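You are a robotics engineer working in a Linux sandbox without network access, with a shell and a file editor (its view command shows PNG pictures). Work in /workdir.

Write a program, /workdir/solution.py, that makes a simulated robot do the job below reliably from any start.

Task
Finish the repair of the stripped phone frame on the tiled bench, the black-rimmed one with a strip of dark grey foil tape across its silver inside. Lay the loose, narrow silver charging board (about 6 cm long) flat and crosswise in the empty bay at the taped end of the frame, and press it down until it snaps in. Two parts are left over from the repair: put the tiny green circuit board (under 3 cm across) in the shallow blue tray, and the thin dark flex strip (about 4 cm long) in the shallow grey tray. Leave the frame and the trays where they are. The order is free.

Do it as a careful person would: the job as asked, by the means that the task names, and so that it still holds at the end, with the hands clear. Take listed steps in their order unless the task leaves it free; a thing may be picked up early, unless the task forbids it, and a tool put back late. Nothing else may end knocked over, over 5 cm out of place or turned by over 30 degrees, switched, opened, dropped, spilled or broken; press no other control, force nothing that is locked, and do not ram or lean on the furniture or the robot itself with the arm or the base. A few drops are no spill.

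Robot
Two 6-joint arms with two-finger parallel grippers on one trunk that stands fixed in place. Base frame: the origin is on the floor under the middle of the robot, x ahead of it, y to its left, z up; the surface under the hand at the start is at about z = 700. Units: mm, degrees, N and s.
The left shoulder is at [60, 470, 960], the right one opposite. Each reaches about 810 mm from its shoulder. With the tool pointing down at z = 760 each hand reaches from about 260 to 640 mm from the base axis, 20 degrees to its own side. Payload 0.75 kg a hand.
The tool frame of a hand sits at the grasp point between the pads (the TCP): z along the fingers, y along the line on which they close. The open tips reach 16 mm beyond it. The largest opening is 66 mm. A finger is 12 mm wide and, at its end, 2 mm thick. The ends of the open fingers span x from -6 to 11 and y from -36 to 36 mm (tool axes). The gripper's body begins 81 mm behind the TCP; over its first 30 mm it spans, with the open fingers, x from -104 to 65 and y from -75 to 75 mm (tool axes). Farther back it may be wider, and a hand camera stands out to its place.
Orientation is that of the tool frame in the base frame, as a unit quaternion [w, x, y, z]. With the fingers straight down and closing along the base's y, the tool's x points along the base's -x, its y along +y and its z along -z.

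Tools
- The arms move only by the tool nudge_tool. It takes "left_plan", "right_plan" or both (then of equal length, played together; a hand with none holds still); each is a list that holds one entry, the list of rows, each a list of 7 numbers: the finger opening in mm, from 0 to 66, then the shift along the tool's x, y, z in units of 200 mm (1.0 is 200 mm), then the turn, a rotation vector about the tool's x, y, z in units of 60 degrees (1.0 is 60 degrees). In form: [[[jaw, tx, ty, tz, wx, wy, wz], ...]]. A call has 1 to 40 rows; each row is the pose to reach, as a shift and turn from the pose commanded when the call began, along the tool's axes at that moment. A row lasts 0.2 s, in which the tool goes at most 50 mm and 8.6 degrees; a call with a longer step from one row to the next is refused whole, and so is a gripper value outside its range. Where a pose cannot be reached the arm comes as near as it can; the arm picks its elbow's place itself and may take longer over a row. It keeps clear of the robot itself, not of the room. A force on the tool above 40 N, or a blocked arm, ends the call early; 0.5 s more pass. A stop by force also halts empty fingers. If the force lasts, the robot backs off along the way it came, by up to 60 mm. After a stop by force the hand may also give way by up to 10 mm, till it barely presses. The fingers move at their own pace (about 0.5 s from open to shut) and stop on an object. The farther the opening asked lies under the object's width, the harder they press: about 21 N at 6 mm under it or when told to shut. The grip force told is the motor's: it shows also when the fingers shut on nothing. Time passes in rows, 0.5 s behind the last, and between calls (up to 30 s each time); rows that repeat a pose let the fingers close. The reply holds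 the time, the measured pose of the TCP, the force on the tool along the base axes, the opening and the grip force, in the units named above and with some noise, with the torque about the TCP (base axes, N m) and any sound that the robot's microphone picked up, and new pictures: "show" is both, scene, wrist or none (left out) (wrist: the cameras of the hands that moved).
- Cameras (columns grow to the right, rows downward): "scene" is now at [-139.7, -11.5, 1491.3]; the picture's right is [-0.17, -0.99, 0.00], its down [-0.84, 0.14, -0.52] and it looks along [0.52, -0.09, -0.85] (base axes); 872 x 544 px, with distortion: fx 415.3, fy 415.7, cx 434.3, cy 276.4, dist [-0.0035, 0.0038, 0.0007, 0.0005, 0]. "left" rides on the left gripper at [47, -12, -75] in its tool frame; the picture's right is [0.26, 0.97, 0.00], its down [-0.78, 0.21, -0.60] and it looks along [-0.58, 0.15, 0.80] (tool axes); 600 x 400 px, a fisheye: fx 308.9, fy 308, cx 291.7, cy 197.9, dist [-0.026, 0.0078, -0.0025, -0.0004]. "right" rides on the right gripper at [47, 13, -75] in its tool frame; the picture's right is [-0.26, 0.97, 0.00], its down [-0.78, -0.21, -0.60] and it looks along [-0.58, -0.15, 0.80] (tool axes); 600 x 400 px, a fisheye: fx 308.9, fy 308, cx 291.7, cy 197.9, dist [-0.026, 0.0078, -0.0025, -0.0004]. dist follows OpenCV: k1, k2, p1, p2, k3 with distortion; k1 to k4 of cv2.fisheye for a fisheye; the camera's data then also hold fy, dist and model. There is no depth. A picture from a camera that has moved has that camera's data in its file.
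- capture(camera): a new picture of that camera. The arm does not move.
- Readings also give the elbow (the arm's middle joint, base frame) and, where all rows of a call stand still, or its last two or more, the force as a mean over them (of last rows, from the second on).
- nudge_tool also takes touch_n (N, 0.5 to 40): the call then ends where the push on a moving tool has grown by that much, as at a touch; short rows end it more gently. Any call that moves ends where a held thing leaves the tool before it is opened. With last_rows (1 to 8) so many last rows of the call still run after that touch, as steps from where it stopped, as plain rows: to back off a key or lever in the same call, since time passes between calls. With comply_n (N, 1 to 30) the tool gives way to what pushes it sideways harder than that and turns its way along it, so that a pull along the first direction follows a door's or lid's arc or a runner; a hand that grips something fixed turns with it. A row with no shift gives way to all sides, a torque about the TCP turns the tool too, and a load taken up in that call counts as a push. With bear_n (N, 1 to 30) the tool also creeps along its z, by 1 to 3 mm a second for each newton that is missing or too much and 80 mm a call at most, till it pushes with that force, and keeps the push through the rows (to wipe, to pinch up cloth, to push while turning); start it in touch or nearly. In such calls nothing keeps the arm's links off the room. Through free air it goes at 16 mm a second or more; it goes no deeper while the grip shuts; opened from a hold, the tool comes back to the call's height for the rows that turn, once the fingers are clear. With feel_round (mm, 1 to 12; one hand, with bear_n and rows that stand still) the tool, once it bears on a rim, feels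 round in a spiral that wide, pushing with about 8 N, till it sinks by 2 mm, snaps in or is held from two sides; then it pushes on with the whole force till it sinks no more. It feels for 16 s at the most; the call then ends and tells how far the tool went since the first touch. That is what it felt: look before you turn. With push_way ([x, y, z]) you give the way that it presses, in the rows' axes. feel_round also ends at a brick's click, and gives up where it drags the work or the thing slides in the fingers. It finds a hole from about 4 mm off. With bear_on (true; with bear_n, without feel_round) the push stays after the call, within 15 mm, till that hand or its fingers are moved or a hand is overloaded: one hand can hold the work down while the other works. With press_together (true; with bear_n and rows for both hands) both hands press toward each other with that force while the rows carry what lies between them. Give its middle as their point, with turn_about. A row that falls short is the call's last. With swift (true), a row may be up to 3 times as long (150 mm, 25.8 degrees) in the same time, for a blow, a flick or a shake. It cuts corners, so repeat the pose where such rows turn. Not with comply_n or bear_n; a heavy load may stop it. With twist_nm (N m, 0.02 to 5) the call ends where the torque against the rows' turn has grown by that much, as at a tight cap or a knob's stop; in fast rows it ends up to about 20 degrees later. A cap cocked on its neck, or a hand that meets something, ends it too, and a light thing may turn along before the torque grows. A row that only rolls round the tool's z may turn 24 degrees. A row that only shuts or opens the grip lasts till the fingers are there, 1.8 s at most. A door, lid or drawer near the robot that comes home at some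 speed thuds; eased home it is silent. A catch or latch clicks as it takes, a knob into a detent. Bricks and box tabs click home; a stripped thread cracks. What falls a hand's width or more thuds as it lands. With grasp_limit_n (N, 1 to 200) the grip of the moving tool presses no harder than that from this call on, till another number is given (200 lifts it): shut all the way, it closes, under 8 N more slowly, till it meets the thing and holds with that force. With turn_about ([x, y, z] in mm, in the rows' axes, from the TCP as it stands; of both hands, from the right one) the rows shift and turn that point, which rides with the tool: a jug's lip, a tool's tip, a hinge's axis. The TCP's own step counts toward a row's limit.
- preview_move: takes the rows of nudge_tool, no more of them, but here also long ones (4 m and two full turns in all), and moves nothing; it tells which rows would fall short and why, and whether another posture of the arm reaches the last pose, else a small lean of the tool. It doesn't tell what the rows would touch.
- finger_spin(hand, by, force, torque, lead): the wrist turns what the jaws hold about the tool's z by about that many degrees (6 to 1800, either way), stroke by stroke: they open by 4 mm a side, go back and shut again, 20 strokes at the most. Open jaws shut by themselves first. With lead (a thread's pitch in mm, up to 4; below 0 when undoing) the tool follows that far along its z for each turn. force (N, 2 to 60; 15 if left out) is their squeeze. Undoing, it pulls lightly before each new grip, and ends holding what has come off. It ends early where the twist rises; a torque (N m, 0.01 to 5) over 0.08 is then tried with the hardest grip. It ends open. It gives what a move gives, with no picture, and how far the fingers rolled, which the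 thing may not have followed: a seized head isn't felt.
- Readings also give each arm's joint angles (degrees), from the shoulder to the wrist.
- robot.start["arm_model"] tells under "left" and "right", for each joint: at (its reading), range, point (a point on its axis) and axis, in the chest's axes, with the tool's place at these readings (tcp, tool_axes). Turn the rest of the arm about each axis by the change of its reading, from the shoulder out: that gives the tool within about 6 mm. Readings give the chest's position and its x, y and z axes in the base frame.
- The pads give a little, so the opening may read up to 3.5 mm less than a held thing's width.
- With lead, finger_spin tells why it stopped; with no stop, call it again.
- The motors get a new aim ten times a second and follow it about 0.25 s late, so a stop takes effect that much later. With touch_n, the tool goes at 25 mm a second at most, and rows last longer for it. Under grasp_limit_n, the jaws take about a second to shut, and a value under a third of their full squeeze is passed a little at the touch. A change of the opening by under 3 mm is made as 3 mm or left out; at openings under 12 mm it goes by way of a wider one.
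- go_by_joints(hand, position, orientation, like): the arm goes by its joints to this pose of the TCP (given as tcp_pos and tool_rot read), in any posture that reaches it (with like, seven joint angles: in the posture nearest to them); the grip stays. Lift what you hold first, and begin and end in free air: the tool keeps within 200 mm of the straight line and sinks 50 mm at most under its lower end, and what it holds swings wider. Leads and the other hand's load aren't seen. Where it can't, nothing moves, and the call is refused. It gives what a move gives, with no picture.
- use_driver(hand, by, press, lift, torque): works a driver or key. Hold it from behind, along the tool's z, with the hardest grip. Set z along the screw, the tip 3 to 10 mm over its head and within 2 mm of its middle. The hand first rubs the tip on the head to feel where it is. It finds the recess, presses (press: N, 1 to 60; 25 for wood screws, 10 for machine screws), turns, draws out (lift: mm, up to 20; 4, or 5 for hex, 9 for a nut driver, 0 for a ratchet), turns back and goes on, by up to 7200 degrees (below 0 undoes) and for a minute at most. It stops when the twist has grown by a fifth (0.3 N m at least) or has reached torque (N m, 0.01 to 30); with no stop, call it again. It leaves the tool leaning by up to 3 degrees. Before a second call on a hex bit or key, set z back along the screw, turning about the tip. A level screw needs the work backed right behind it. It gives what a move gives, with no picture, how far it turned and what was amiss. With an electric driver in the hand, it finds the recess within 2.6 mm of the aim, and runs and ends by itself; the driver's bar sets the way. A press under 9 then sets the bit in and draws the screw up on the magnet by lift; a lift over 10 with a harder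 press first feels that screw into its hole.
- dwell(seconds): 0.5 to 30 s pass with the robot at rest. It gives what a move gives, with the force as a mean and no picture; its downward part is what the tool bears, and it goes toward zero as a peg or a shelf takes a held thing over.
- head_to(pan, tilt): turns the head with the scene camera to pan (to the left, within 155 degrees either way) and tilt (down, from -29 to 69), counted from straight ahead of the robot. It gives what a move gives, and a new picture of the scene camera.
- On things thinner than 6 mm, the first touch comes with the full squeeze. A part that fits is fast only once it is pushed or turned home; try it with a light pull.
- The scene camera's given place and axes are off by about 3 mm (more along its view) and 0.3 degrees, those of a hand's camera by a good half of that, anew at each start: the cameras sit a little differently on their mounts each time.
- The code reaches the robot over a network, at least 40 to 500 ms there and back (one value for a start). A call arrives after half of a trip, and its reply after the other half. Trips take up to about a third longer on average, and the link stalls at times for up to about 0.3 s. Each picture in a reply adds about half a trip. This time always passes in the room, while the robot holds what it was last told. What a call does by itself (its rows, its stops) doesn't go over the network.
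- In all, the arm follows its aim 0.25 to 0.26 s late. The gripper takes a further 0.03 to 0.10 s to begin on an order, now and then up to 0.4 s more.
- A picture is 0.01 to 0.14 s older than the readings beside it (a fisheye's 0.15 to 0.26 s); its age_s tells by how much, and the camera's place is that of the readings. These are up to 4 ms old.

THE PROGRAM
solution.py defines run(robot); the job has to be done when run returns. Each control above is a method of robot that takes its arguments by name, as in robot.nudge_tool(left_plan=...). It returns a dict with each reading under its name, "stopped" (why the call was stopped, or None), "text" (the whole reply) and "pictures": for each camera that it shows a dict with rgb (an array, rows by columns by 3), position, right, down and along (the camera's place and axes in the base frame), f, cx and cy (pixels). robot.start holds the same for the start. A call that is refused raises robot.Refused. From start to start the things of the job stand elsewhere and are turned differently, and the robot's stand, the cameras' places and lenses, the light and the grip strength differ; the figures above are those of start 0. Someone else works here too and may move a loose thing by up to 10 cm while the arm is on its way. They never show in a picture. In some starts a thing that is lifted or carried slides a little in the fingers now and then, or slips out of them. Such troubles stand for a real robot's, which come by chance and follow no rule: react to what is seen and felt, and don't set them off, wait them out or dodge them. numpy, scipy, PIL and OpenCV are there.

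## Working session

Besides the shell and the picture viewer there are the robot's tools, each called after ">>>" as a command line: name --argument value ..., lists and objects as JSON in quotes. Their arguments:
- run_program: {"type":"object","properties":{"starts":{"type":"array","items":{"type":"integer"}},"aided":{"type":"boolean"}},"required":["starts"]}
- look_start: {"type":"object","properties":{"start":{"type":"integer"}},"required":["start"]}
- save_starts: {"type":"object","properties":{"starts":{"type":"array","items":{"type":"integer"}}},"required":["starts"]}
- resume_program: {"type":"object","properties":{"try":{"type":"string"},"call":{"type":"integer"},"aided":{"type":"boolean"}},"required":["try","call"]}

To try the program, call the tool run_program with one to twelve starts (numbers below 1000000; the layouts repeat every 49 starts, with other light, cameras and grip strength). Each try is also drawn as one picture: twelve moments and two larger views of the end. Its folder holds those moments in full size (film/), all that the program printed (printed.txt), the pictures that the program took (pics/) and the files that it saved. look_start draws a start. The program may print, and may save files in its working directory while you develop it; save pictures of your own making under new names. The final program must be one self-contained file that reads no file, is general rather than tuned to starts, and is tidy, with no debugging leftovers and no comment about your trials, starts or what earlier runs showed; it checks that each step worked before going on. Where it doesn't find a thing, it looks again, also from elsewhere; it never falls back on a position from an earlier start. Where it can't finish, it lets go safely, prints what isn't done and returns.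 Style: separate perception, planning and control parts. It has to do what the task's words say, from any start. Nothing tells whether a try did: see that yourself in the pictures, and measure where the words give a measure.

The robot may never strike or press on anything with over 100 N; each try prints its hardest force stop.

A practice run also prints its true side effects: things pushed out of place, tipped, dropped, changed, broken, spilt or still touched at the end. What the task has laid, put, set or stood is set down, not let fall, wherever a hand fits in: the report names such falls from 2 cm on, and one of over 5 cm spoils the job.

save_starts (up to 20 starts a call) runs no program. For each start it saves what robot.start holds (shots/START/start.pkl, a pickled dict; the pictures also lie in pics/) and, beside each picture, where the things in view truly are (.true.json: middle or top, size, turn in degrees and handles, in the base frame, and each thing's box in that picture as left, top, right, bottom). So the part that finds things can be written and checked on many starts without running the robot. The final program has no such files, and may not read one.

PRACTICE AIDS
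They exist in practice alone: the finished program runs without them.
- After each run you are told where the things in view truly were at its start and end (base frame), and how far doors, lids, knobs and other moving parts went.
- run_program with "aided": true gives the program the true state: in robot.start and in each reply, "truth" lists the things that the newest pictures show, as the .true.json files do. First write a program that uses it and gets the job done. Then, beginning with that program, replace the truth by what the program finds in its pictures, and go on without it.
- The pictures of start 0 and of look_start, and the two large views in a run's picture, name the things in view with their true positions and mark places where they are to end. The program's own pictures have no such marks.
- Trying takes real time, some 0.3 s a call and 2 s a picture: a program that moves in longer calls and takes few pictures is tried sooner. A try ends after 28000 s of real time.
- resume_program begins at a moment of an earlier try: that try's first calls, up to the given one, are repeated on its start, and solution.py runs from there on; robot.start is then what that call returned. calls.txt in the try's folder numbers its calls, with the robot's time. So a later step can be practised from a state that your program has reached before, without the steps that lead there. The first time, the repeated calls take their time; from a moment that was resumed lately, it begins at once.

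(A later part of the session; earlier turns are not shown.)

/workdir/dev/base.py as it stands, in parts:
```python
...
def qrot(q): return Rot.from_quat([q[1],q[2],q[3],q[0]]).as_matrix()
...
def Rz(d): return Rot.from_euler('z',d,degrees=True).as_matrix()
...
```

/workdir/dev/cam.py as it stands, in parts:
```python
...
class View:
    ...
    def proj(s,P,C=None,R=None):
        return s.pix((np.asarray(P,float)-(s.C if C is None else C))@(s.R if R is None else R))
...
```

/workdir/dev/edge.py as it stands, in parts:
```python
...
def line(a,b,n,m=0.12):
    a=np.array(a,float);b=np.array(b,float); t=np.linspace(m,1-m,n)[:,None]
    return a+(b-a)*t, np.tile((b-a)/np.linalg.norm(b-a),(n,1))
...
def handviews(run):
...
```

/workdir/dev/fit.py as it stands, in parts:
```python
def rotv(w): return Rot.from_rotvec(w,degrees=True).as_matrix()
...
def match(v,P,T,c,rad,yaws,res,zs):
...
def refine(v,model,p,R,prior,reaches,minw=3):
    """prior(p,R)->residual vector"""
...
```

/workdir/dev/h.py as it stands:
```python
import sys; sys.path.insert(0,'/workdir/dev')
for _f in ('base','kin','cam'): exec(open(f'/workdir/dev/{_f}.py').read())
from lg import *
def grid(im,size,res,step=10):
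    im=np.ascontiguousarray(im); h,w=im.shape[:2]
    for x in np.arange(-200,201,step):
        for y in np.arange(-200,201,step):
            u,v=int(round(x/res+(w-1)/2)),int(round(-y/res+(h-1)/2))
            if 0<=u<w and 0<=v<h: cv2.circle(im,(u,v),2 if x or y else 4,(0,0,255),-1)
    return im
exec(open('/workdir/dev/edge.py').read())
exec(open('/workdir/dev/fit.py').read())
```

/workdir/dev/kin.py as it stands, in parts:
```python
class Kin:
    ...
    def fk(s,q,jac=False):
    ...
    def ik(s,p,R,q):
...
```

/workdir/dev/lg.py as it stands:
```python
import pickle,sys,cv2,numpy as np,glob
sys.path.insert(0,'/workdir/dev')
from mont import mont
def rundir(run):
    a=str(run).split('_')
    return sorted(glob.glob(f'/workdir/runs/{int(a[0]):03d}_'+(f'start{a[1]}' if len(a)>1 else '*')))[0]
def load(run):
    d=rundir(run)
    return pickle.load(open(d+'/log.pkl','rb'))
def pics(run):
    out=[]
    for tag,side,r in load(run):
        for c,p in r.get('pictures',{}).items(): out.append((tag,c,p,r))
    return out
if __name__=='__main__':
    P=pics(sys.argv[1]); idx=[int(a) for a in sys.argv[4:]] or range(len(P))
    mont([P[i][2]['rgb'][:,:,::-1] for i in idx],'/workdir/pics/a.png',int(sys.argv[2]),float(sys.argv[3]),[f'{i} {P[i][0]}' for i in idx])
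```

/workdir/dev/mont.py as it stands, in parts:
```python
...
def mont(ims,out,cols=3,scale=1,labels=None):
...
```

View /workdir/pics/a.png

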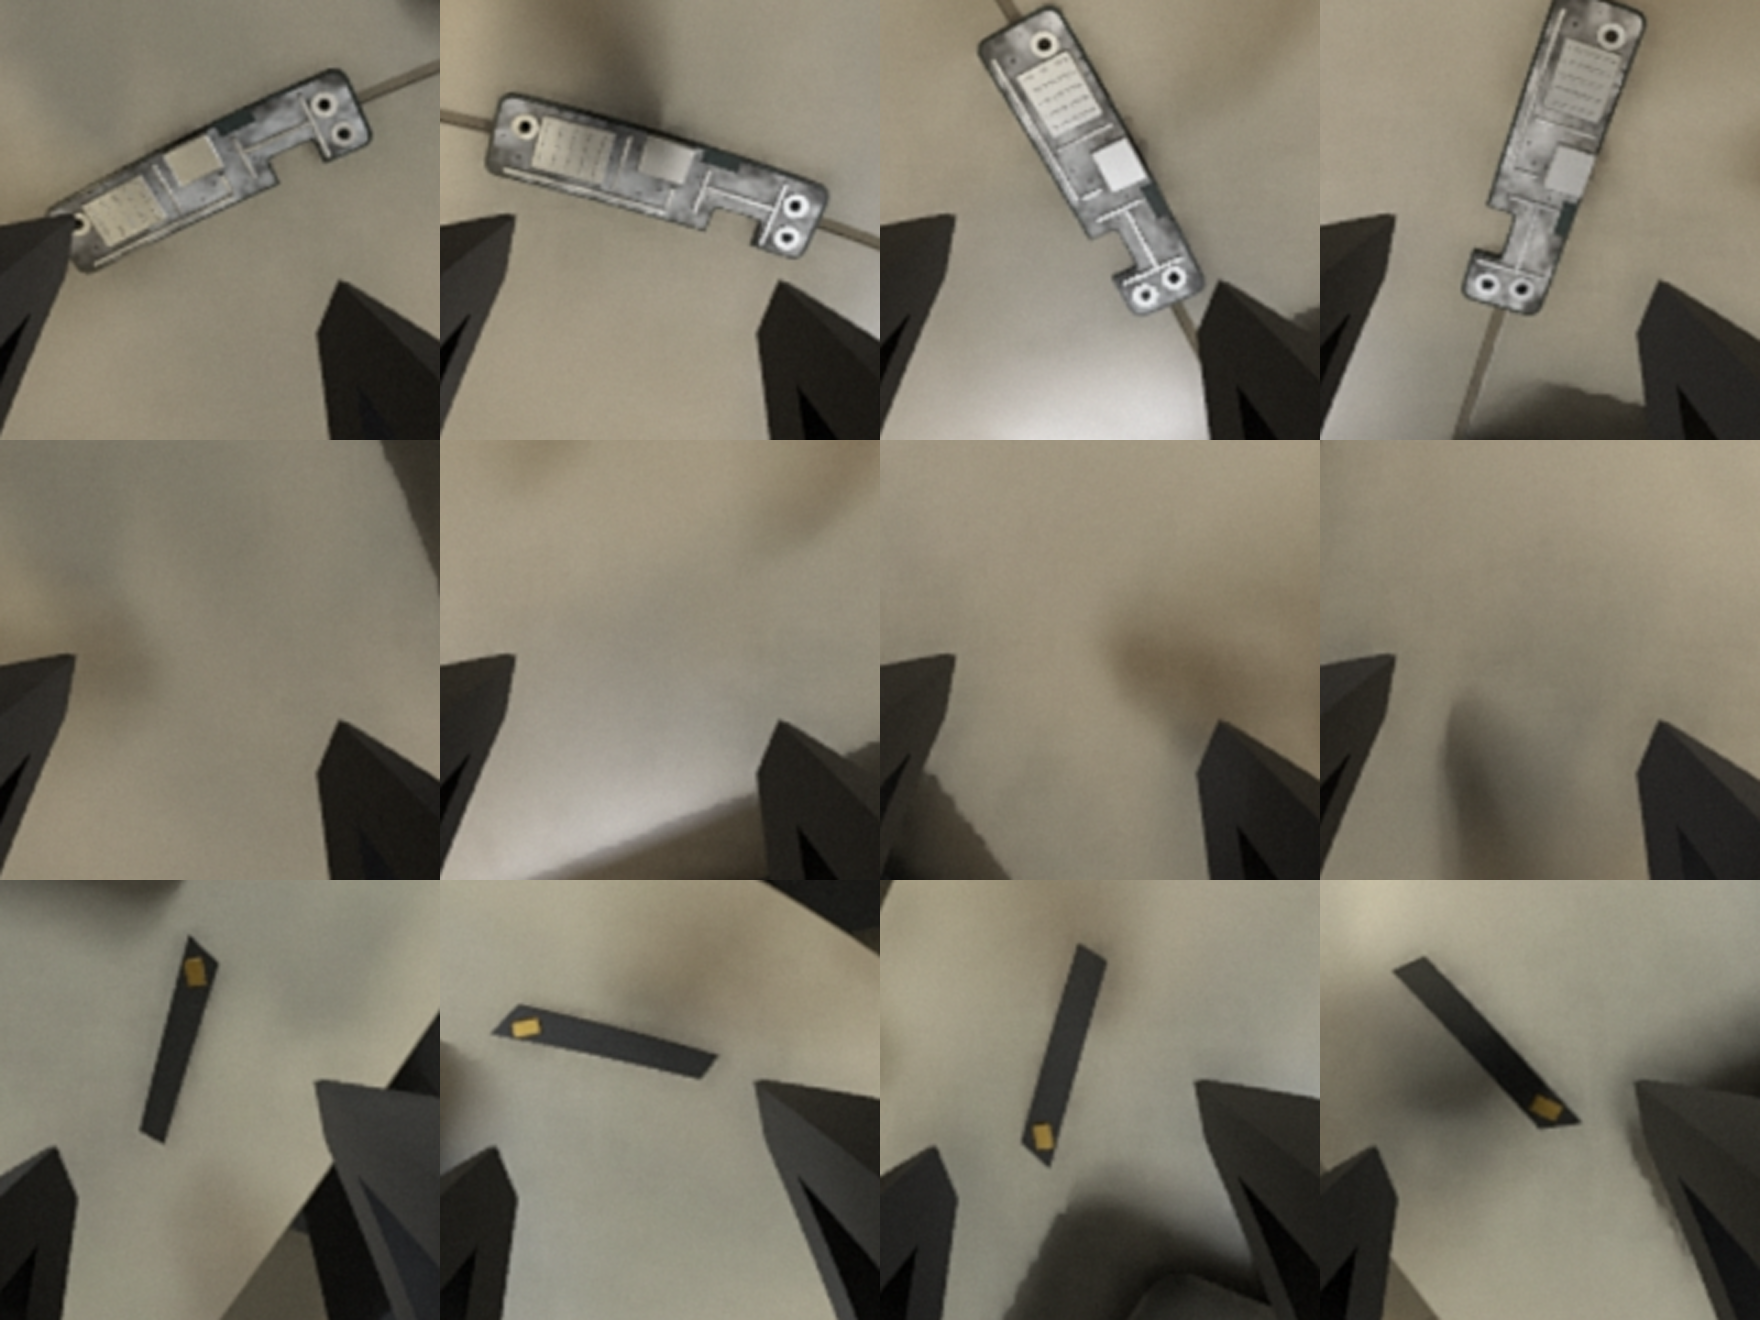

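```bash
cd /workdir; cat > dev/t.py <<'E'
exec(open('dev/h.py').read())
V=handviews('6'); T=[v for v in V if v.tag=='tray']
ims=[T[0].rgb[:,:,::-1],T[2].rgb[:,:,::-1],T[3].rgb[:,:,::-1],T[4].rgb[:,:,::-1]]
ims+=[grid(T[0].top((500,270),-90,(240,160),0.4,724)[:,:,::-1],0,0.4),grid(T[3].top((412,-234),3,(240,160),0.4,724)[:,:,::-1],0,0.4)]
mont(ims,'pics/a.png',3)
E
python3 dev/t.py
```

```text
(no output)
```

View /workdir/pics/a.png

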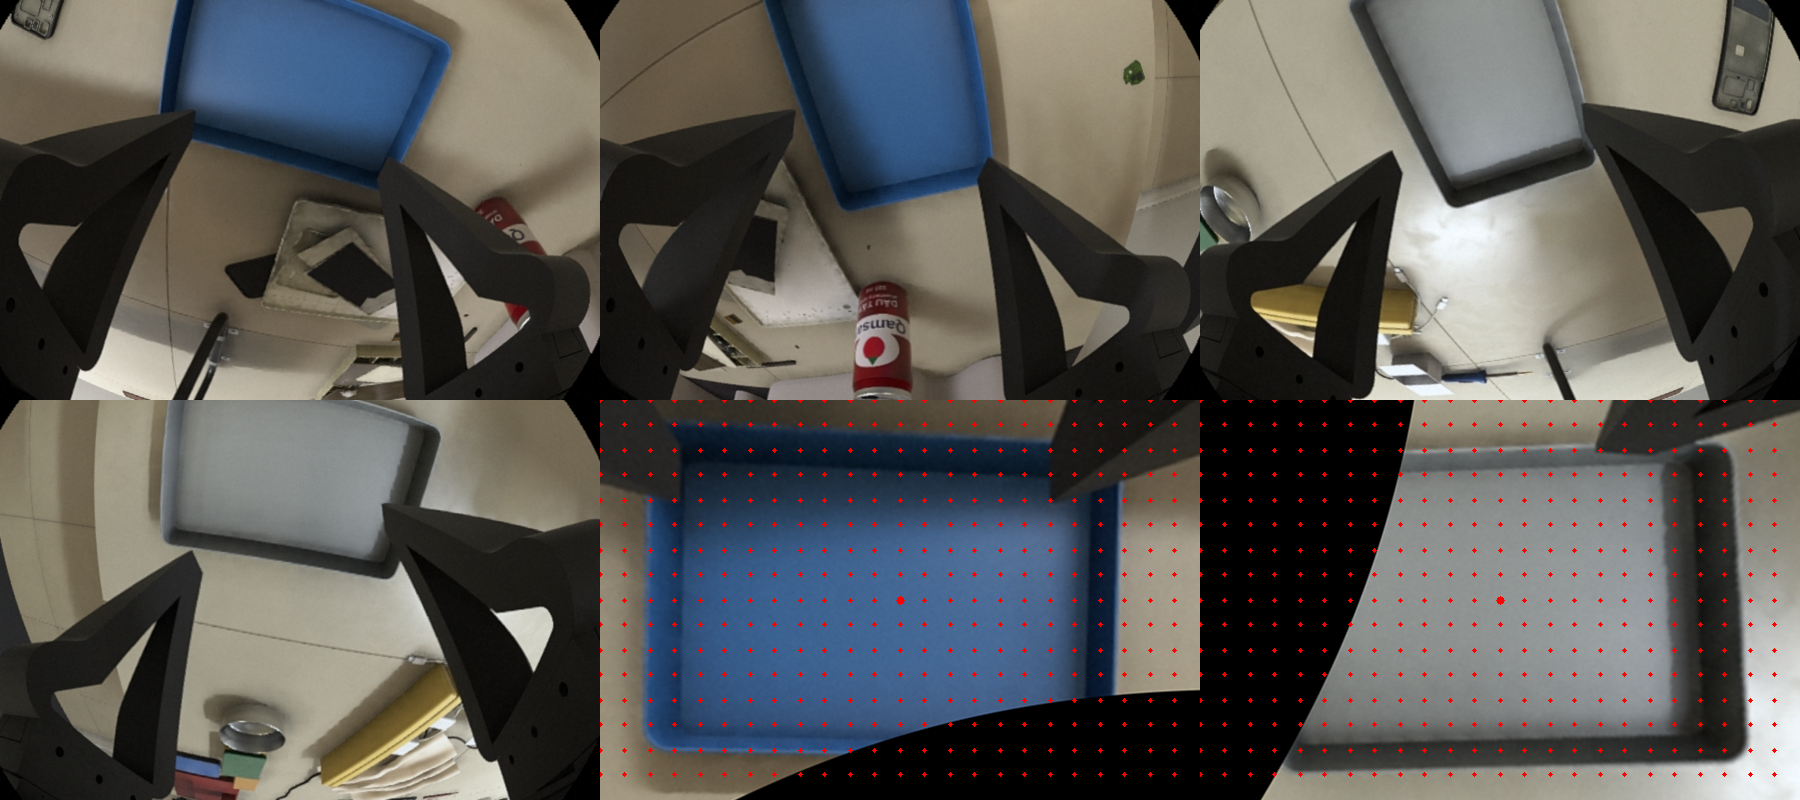

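```bash
cd /workdir; cat >> dev/fit.py <<'E'
def box_model(hl,hw,top,r,n=(30,20),foot=0):
    def f(cam):
        S=[]
        for (a,b,out,k) in (((-hl+r,-hw),(hl-r,-hw),cam[1]<-hw,n[0]),((hl,-hw+r),(hl,hw-r),cam[0]>hl,n[1]),((hl-r,hw),(-hl+r,hw),cam[1]>hw,n[0]),((-hl,hw-r),(-hl,-hw+r),cam[0]<-hl,n[1])):
            z=foot if out else top; S.append(line((*a,z),(*b,z),k,0.03))
        return np.vstack([a for a,b in S]),np.vstack([b for a,b in S])
    return f
def locate(v,model,c,rad,yaws,res,zs,zoff,reaches=(5,4,3,2,1.5),tilt=np.eye(3),st=3,sz=10):
    P,T=model(np.array([0,0,500.])); best=None
    for s,x,y,z,yaw in match(v,P,T,c,rad,yaws,res,zs)[:5]:
        p0=np.array([x,y,z-zoff]); R0=tilt@Rz(yaw)
        prior=lambda p,R,p0=p0,R0=R0:np.r_[(p-p0)/[10,10,sz],Rot.from_matrix(R@R0.T).as_rotvec(degrees=True)/[st,st,5]]
        p,R,i=refine(v,model,p0,R0,prior,reaches); i['s']=s; i['prior']=prior
        if best is None or i['inl']>best[2]['inl']: best=(p,R,i)
    return best
def rect(v,p,R,size,res,z):
    w,h=int(size[0]/res),int(size[1]/res)
    u,vv=np.meshgrid((np.arange(w)-(w-1)/2)*res,-(np.arange(h)-(h-1)/2)*res)
    m=v.proj(np.stack([u,vv,0*u+z],-1)@R.T+p).astype(np.float32)
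    return np.ascontiguousarray(cv2.remap(v.rgb,m[...,0],m[...,1],cv2.INTER_CUBIC)[:,:,::-1])
def tiltof(R): return np.degrees([-R[1,2],R[0,2]])
E
cat > dev/t.py <<'E'
exec(open('dev/h.py').read())
V=handviews('6'); 
for v in V:
    if v.tag=='tray':
        f=(500,270,-90) if v.side=='left' else (412,-234,3)
        p,R,i=locate(v,box_model(95,65,24,12),f,20,f[2]+np.arange(-8,9,2.),1.5,(714,724,734),24)
        print(v.side,p,tiltof(R),i['inl'],i['vis'],i['med'],np.sqrt(np.diag(i['cov'])))
ims=[]
for v in V:
    if v.tag=='charging board':
        p,R,i=locate(v,box_model(31,8,2,3,(40,10)),(370,180),20,np.arange(-8,9,2.),0.5,(696,699,702,705,708),2,(3,2,1.5,1.5))
        print(v.side,p,tiltof(R),i['inl'],i['vis'],i['med'],np.sqrt(np.diag(i['cov'])))
        ims.append(grid(rect(v,p,R,(70,24),0.08,2),0,0.08,5))
mont(ims,'pics/a.png',2)
E
python3 dev/t.py
```

```text
left [503.82 276.44 694.92] [1.75 0.62] 58 72 0.16973888461931855 [0.18 0.22 0.29 0.55 0.41 0.24]
left [503.59 276.54 695.26] [1.92 2.21] 46 68 0.3035635423781472 [0.24 0.4  0.66 0.78 0.86 0.36]
left [503.72 278.85 693.31] [2.51 0.62] 53 71 0.12777254684423783 [0.14 0.57 0.43 0.44 0.94 0.16]
right [ 417.24 -238.16  693.24] [-2.14 -1.19] 57 65 0.08571405372207963 [0.64 0.12 0.36 0.7  0.68 0.29]
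right [ 416.1  -237.89  694.47] [-0.72 -0.71] 60 68 0.09560492116999468 [0.19 0.19 0.27 0.44 0.47 0.21]
right [ 417.36 -237.81  693.6 ] [-2.19 -1.  ] 62 70 0.07119130191578682 [0.47 0.15 0.43 0.6  0.61 0.24]
left [372.11 179.58 698.37] [-0.28  0.1 ] 75 91 0.10999045328587079 [0.16 0.25 0.79 2.4  1.66 0.47]
left [371.48 179.88 698.76] [ 0.88 -0.82] 80 100 0.1343943425403839 [0.18 0.15 0.44 1.66 1.56 0.48]
left [370.83 180.19 699.97] [0.9  1.03] 79 100 0.14590443484499893 [0.11 0.08 0.5  2.7  0.97 0.2 ]
left [370.2  180.04 699.57] [0.46 0.66] 73 100 0.1052058949302257 [0.1  0.07 0.47 2.5  0.94 0.2 ]
left [370.05 179.11 698.72] [-0.03  0.18] 67 87 0.10388382256710868 [0.18 0.38 1.14 2.92 1.67 0.56]
```

View /workdir/pics/a.png

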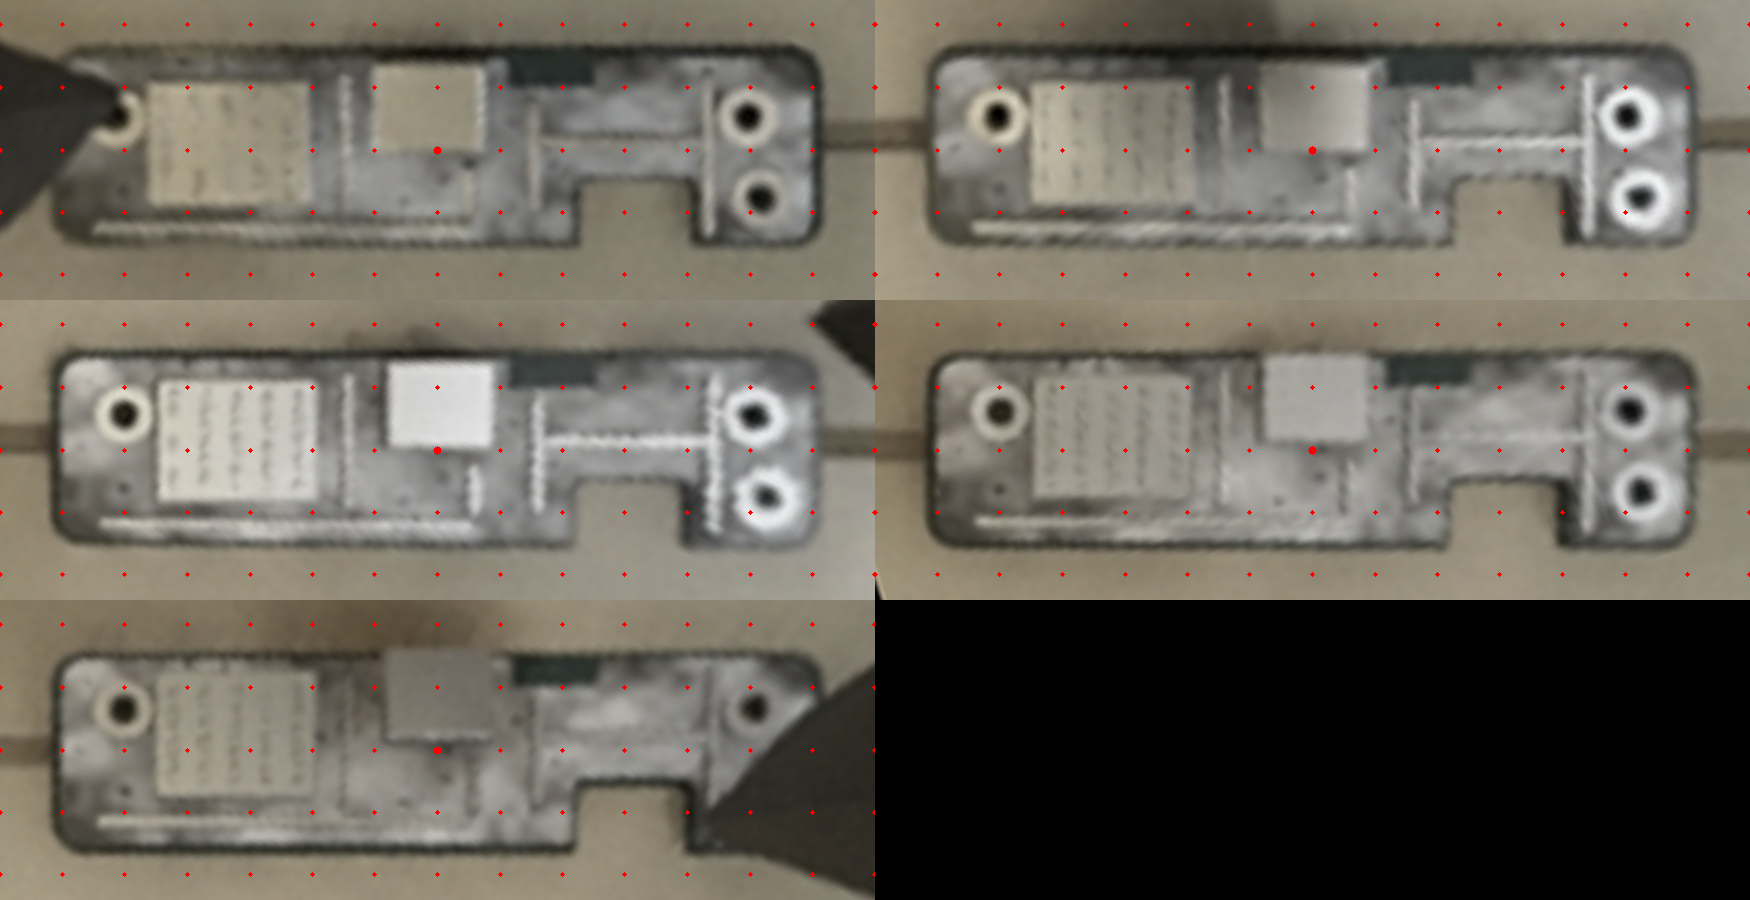

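```bash
cd /workdir; cat > dev/t.py <<'E'
exec(open('dev/h.py').read())
for tag,side,r in load('4')[-7:]: print(tag,r['time'],r[side+'_tcp_pos'],r[side+'_joint angles'],r.get(side+'_mean force'))
for tag,side,r in load('5_7')[:8]: print(tag,r['time'],r[side+'_tcp_pos'],r[side+'_joint angles'],r.get(side+'_mean force'))
st=pickle.load(open(f'shots/7/start.pkl','rb')); K=Kin(st,'right')
for tag,side,r in load('5_7')[24:38]:
    q=np.array(r[side+'_joint angles'])[K.J]; qc=K.ik(*r['cmd'],q); qm=K.ik(np.array(r[side+'_tcp_pos']),qrot(r[side+'_tool_rot']),q)
    print(r['time'],qm,qc-qm,r[side+'_force'])
E
python3 dev/t.py
```

```text
_st1 164.9 [367.2, -198.1, 791.2] [40.7, 27.7, 0.0, 106.0, 2.4, 46.0, 172.4] None
_wait 167.6 [366.7, -198.1, 790.9] [40.7, 27.7, 0.0, 106.1, 2.4, 45.9, 172.4] [2.82, 1.41, 2.11]
_wait 170.3 [366.4, -198.2, 790.6] [40.8, 27.7, 0.0, 106.2, 2.4, 45.9, 172.4] [2.05, 0.9, 1.74]
_wait 172.9 [365.8, -198.4, 790.3] [40.8, 27.7, 0.0, 106.2, 2.4, 45.9, 172.4] [1.46, 0.39, 1.59]
_wait 175.6 [365.6, -198.4, 790.1] [40.8, 27.7, 0.0, 106.2, 2.4, 45.9, 172.4] [0.74, 0.04, 1.36]
_wait 178.2 [365.4, -198.4, 790.0] [40.8, 27.7, 0.0, 106.2, 2.4, 45.9, 172.4] [0.65, -0.06, 1.08]
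_wait 180.9 [365.3, -198.4, 789.9] [40.8, 27.7, 0.0, 106.2, 2.4, 45.9, 172.4] [0.33, -0.19, 1.12]
hover 2.9 [333.1, -118.0, 838.4] [52.2, 27.2, 0.0, 95.4, -0.1, 56.7, 52.3] [2.63, 2.46, 6.38]
_gap66 4.9 [332.8, -118.4, 837.8] [52.2, 27.2, 0.0, 95.4, -0.1, 56.7, 52.3] [1.55, 1.53, 5.75]
_gap44 7.3 [332.1, -119.1, 835.6] [52.3, 27.3, 0.0, 95.9, -0.1, 56.1, 52.3] [3.01, 3.19, 5.17]
_gap28 9.8 [332.1, -119.0, 835.1] [52.3, 27.3, 0.0, 95.9, -0.1, 56.0, 52.3] [1.52, 1.36, 4.59]
_gap16 12.2 [331.8, -119.2, 834.7] [52.3, 27.3, 0.0, 96.0, -0.1, 56.0, 52.3] [0.96, 0.58, 3.62]
_gap8 14.6 [331.6, -119.4, 834.3] [52.3, 27.4, 0.0, 96.0, -0.1, 56.0, 52.3] [0.98, 0.61, 3.38]
_gap0 16.9 [331.5, -119.5, 834.1] [52.3, 27.4, 0.0, 96.1, -0.1, 56.0, 52.3] [-2.05, -2.67, 1.88]
_o 19.1 [331.5, -119.5, 833.9] [52.3, 27.4, 0.0, 96.0, -0.1, 56.0, 52.3] [-2.53, -3.18, 1.78]
40.0 [52.57 29.74 95.13  0.61 56.8  52.52] [ 0.01 -1.55  0.57 -0.31 -0.43 -0.02] [11.0, 14.7, -6.0]
41.3 [52.46 29.36 95.7  -0.16 56.13 52.5 ] [-0.14 -1.41  0.25  0.21 -0.01 -0.25] [9.9, 13.9, -5.7]
42.5 [52.12 29.19 95.75 -0.19 56.09 52.07] [-0.04 -1.49  0.45 -0.01 -0.21 -0.07] [10.4, 14.9, -6.1]
43.7 [51.96 28.88 96.03 -0.52 55.91 52.09] [-0.13 -1.43  0.42  0.07 -0.29 -0.34] [12.2, 14.7, -4.9]
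45.0 [51.66 28.74 96.24 -0.86 55.63 51.53] [-0.08 -1.54  0.47  0.16 -0.25 -0.03] [7.8, 9.8, -6.6]
46.2 [51.51 28.49 96.55 -1.   55.34 51.45] [-0.18 -1.54  0.4   0.05 -0.21 -0.2 ] [10.0, 13.2, -5.3]
47.4 [51.29 28.22 96.73 -1.83 55.17 51.59] [-0.21 -1.52  0.47  0.63 -0.29 -0.59] [11.3, 14.5, -6.3]
48.6 [51.05 28.05 96.99 -1.77 54.82 51.33] [-0.22 -1.6   0.46  0.32 -0.2  -0.58] [11.7, 14.9, -6.0]
49.9 [50.86 27.78 97.23 -1.7  54.59 50.64] [-0.28 -1.59  0.47 -0.   -0.21 -0.14] [11.0, 14.9, -3.8]
51.1 [50.44 27.6  97.29 -2.11 54.58 50.46] [-0.11 -1.65  0.66  0.16 -0.45 -0.21] [8.6, 9.4, -6.5]
52.3 [50.22 27.21 97.66 -2.15 54.27 50.38] [-0.14 -1.51  0.54 -0.05 -0.39 -0.38] [11.5, 15.0, -6.0]
53.5 [50.19 27.05 97.84 -2.87 54.05 50.32] [-0.37 -1.61  0.62  0.42 -0.43 -0.57] [10.1, 13.6, -6.2]
54.8 [49.69 26.7  98.11 -2.78 53.86 49.77] [-0.11 -1.51  0.59  0.08 -0.48 -0.27] [12.1, 15.0, -4.4]
56.0 [49.57 26.25 98.8  -3.47 53.01 49.61] [-0.24 -1.3   0.15  0.52  0.12 -0.36] [7.7, 9.6, -6.5]
```

```bash
cd /workdir; cat > dev/t.py <<'E'
exec(open('dev/h.py').read())
for s in (15,7):
  st=pickle.load(open(f'shots/{s}/start.pkl','rb'))
  for sd in ('right','left'):
    K=Kin(st,sd); E=[];TAU=[]
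    for tag,side,r in load(f'5_{s}'):
        if side!=sd or tag not in('_st','view'): continue
        q=np.array(r[side+'_joint angles'])[K.J]; J=K.fk(q,True)[2]
        F=np.array(r.get(side+'_mean force') or r[side+'_force']);M=np.array(r[side+'_moment'])
        TAU.append(np.degrees(J[:3].T@F)/1000+J[3:].T@M); E.append(K.ik(*r['cmd'],q)-q)
    E=np.array(E);TAU=np.array(TAU)
    for j in range(6):
        a,b=np.polyfit(TAU[:,j],E[:,j],1); print(s,sd,j,'deg/Nm %.3f'%a,'mid %.2f'%b,'tau range',np.percentile(TAU[:,j],[10,90]),'res %.2f'%np.std(E[:,j]-a*TAU[:,j]-b))
E
python3 dev/t.py
```

```text
15 right 0 deg/Nm -0.302 mid -0.02 tau range [-0.38  0.41] res 0.09
15 right 1 deg/Nm 0.556 mid -0.76 tau range [-0.19  1.81] res 0.80
15 right 2 deg/Nm -0.091 mid -0.02 tau range [-5.41  5.88] res 0.19
15 right 3 deg/Nm -0.663 mid 0.91 tau range [-0.26  0.24] res 0.14
15 right 4 deg/Nm 0.053 mid 0.01 tau range [-3.41  3.27] res 0.23
15 right 5 deg/Nm -1.879 mid -0.55 tau range [-0.1   0.09] res 0.15
15 left 0 deg/Nm -0.260 mid -0.03 tau range [-0.47  0.55] res 0.10
15 left 1 deg/Nm 0.377 mid -0.52 tau range [-0.37  2.  ] res 0.95
15 left 2 deg/Nm -0.082 mid 0.13 tau range [-5.23  5.64] res 0.24
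15 left 3 deg/Nm -0.763 mid 0.24 tau range [-0.31  0.29] res 0.16
15 left 4 deg/Nm 0.060 mid -0.12 tau range [-3.23  3.  ] res 0.25
15 left 5 deg/Nm -1.144 mid -0.13 tau range [-0.11  0.1 ] res 0.18
7 right 0 deg/Nm -0.282 mid -0.09 tau range [-0.37  0.38] res 0.11
7 right 1 deg/Nm 0.268 mid -0.38 tau range [-0.55  1.55] res 0.97
7 right 2 deg/Nm -0.079 mid 0.04 tau range [-5.17  5.67] res 0.18
7 right 3 deg/Nm -0.672 mid 0.30 tau range [-0.28  0.23] res 0.19
7 right 4 deg/Nm 0.051 mid -0.08 tau range [-3.38  3.14] res 0.21
7 right 5 deg/Nm -0.849 mid -0.20 tau range [-0.1  0.1] res 0.20
7 left 0 deg/Nm -0.166 mid -0.03 tau range [-0.42  0.37] res 0.11
7 left 1 deg/Nm 0.165 mid -0.51 tau range [-0.49  1.87] res 1.00
7 left 2 deg/Nm -0.085 mid 0.07 tau range [-5.26  5.66] res 0.22
7 left 3 deg/Nm -0.800 mid 0.55 tau range [-0.32  0.23] res 0.17
7 left 4 deg/Nm 0.061 mid -0.03 tau range [-3.42  3.07] res 0.20
7 left 5 deg/Nm -0.916 mid -0.40 tau range [-0.11  0.09] res 0.18
```

```bash
cd /workdir; cat > dev/t.py <<'E'
exec(open('dev/h.py').read())
for run,s,sd in (('5_15',15,'right'),('5_7',7,'left'),('6',3,'left')):
    st=pickle.load(open(f'shots/{s}/start.pkl','rb'))
    K=Kin(st,sd); E=[];TAU=[];T2=[]
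    for tag,side,r in load(run):
        if side!=sd: continue
        q=np.array(r[side+'_joint angles'])[K.J]; p,R,J=K.fk(q,True)
        F=np.array(r.get(side+'_mean force') or r[side+'_force']);M=np.array(r[side+'_moment'])
        E.append(K.ik(*r['cmd'],q)-q)
        TAU.append(np.degrees(J[:3].T@F)/1000+J[3:].T@(M+np.cross(-R[:,2]*0.2,F))); T2.append(J[3:].T@M)
    E=np.array(E);TAU=np.array(TAU);T2=np.array(T2)
    for j in range(6):
        a,b=np.polyfit(TAU[:,j],E[:,j],1); print(s,sd,j,'deg/Nm %.3f'%a,'mid %.2f'%b,'tau range',np.percentile(TAU[:,j],[10,90]),'res %.2f'%np.std(E[:,j]-a*TAU[:,j]-b))
E
python3 dev/t.py
```

```text
15 right 0 deg/Nm -0.307 mid -0.03 tau range [-0.35  0.34] res 0.11
15 right 1 deg/Nm -0.385 mid -0.13 tau range [-2.04  3.66] res 0.15
15 right 2 deg/Nm -0.239 mid 0.05 tau range [-1.71  2.4 ] res 0.20
15 right 3 deg/Nm -1.128 mid 0.91 tau range [-0.12  0.11] res 0.14
15 right 4 deg/Nm -0.534 mid -0.02 tau range [-0.36  0.35] res 0.24
15 right 5 deg/Nm -1.796 mid -0.54 tau range [-0.09  0.09] res 0.15
7 left 0 deg/Nm -0.175 mid -0.02 tau range [-0.4   0.34] res 0.12
7 left 1 deg/Nm -0.382 mid -0.18 tau range [-2.37  3.94] res 0.17
7 left 2 deg/Nm -0.260 mid 0.10 tau range [-1.55  2.09] res 0.19
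7 left 3 deg/Nm -1.307 mid 0.55 tau range [-0.14  0.13] res 0.18
7 left 4 deg/Nm -0.404 mid -0.03 tau range [-0.32  0.32] res 0.23
7 left 5 deg/Nm -0.693 mid -0.37 tau range [-0.11  0.09] res 0.19
3 left 0 deg/Nm -0.247 mid -0.00 tau range [-0.36  0.36] res 0.09
3 left 1 deg/Nm -0.375 mid -0.03 tau range [-2.11  3.28] res 0.18
3 left 2 deg/Nm -0.191 mid 0.10 tau range [-1.35  1.7 ] res 0.14
3 left 3 deg/Nm 0.922 mid 0.14 tau range [-0.12  0.11] res 0.22
3 left 4 deg/Nm -0.023 mid -0.17 tau range [-0.37  0.35] res 0.14
3 left 5 deg/Nm -2.970 mid -0.05 tau range [-0.07  0.08] res 0.35
```

```bash
cd /workdir; cat > dev/t.py <<'E'
exec(open('dev/h.py').read())
ims=[]
def centre(v,c,tilt,z,test):
    R=rotv([tilt[0],tilt[1],0]); p=np.array([c[0],c[1],z]); im=rect(v,p,R,(70,70),0.25,0)
    m=test(im.astype(int)).astype(np.uint8); n,l,st,ce=cv2.connectedComponentsWithStats(m)
    k=min([k for k in range(1,n) if 1500<st[k,4]<12000],key=lambda k:np.hypot(*(ce[k]-140)))
    return p+R@[(ce[k][0]-139.5)*.25,-(ce[k][1]-139.5)*.25,0],R
for v in handviews('6'):
    if v.tag=='black flex strip':
        p,R=centre(v,(280,-149),(-1.8,-1),697,lambda im:im.max(2)<75)
        ims.append(grid(rect(v,p,R@Rz(126),(50,36),0.085,0),0,0.085,5))
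for v in handviews('3'):
    if v.tag in('g725','g800'):
        p,R=centre(v,(363,246),(-4.5,3),702,lambda im:(im[...,1]-im[...,0]>12)&(im[...,1]>im[...,2]))
        ims.append(grid(rect(v,p,R@Rz(-124),(50,36),0.085,0),0,0.085,5))
mont(ims,'pics/a.png',3)
E
python3 dev/t.py
```

```text
(no output)
```

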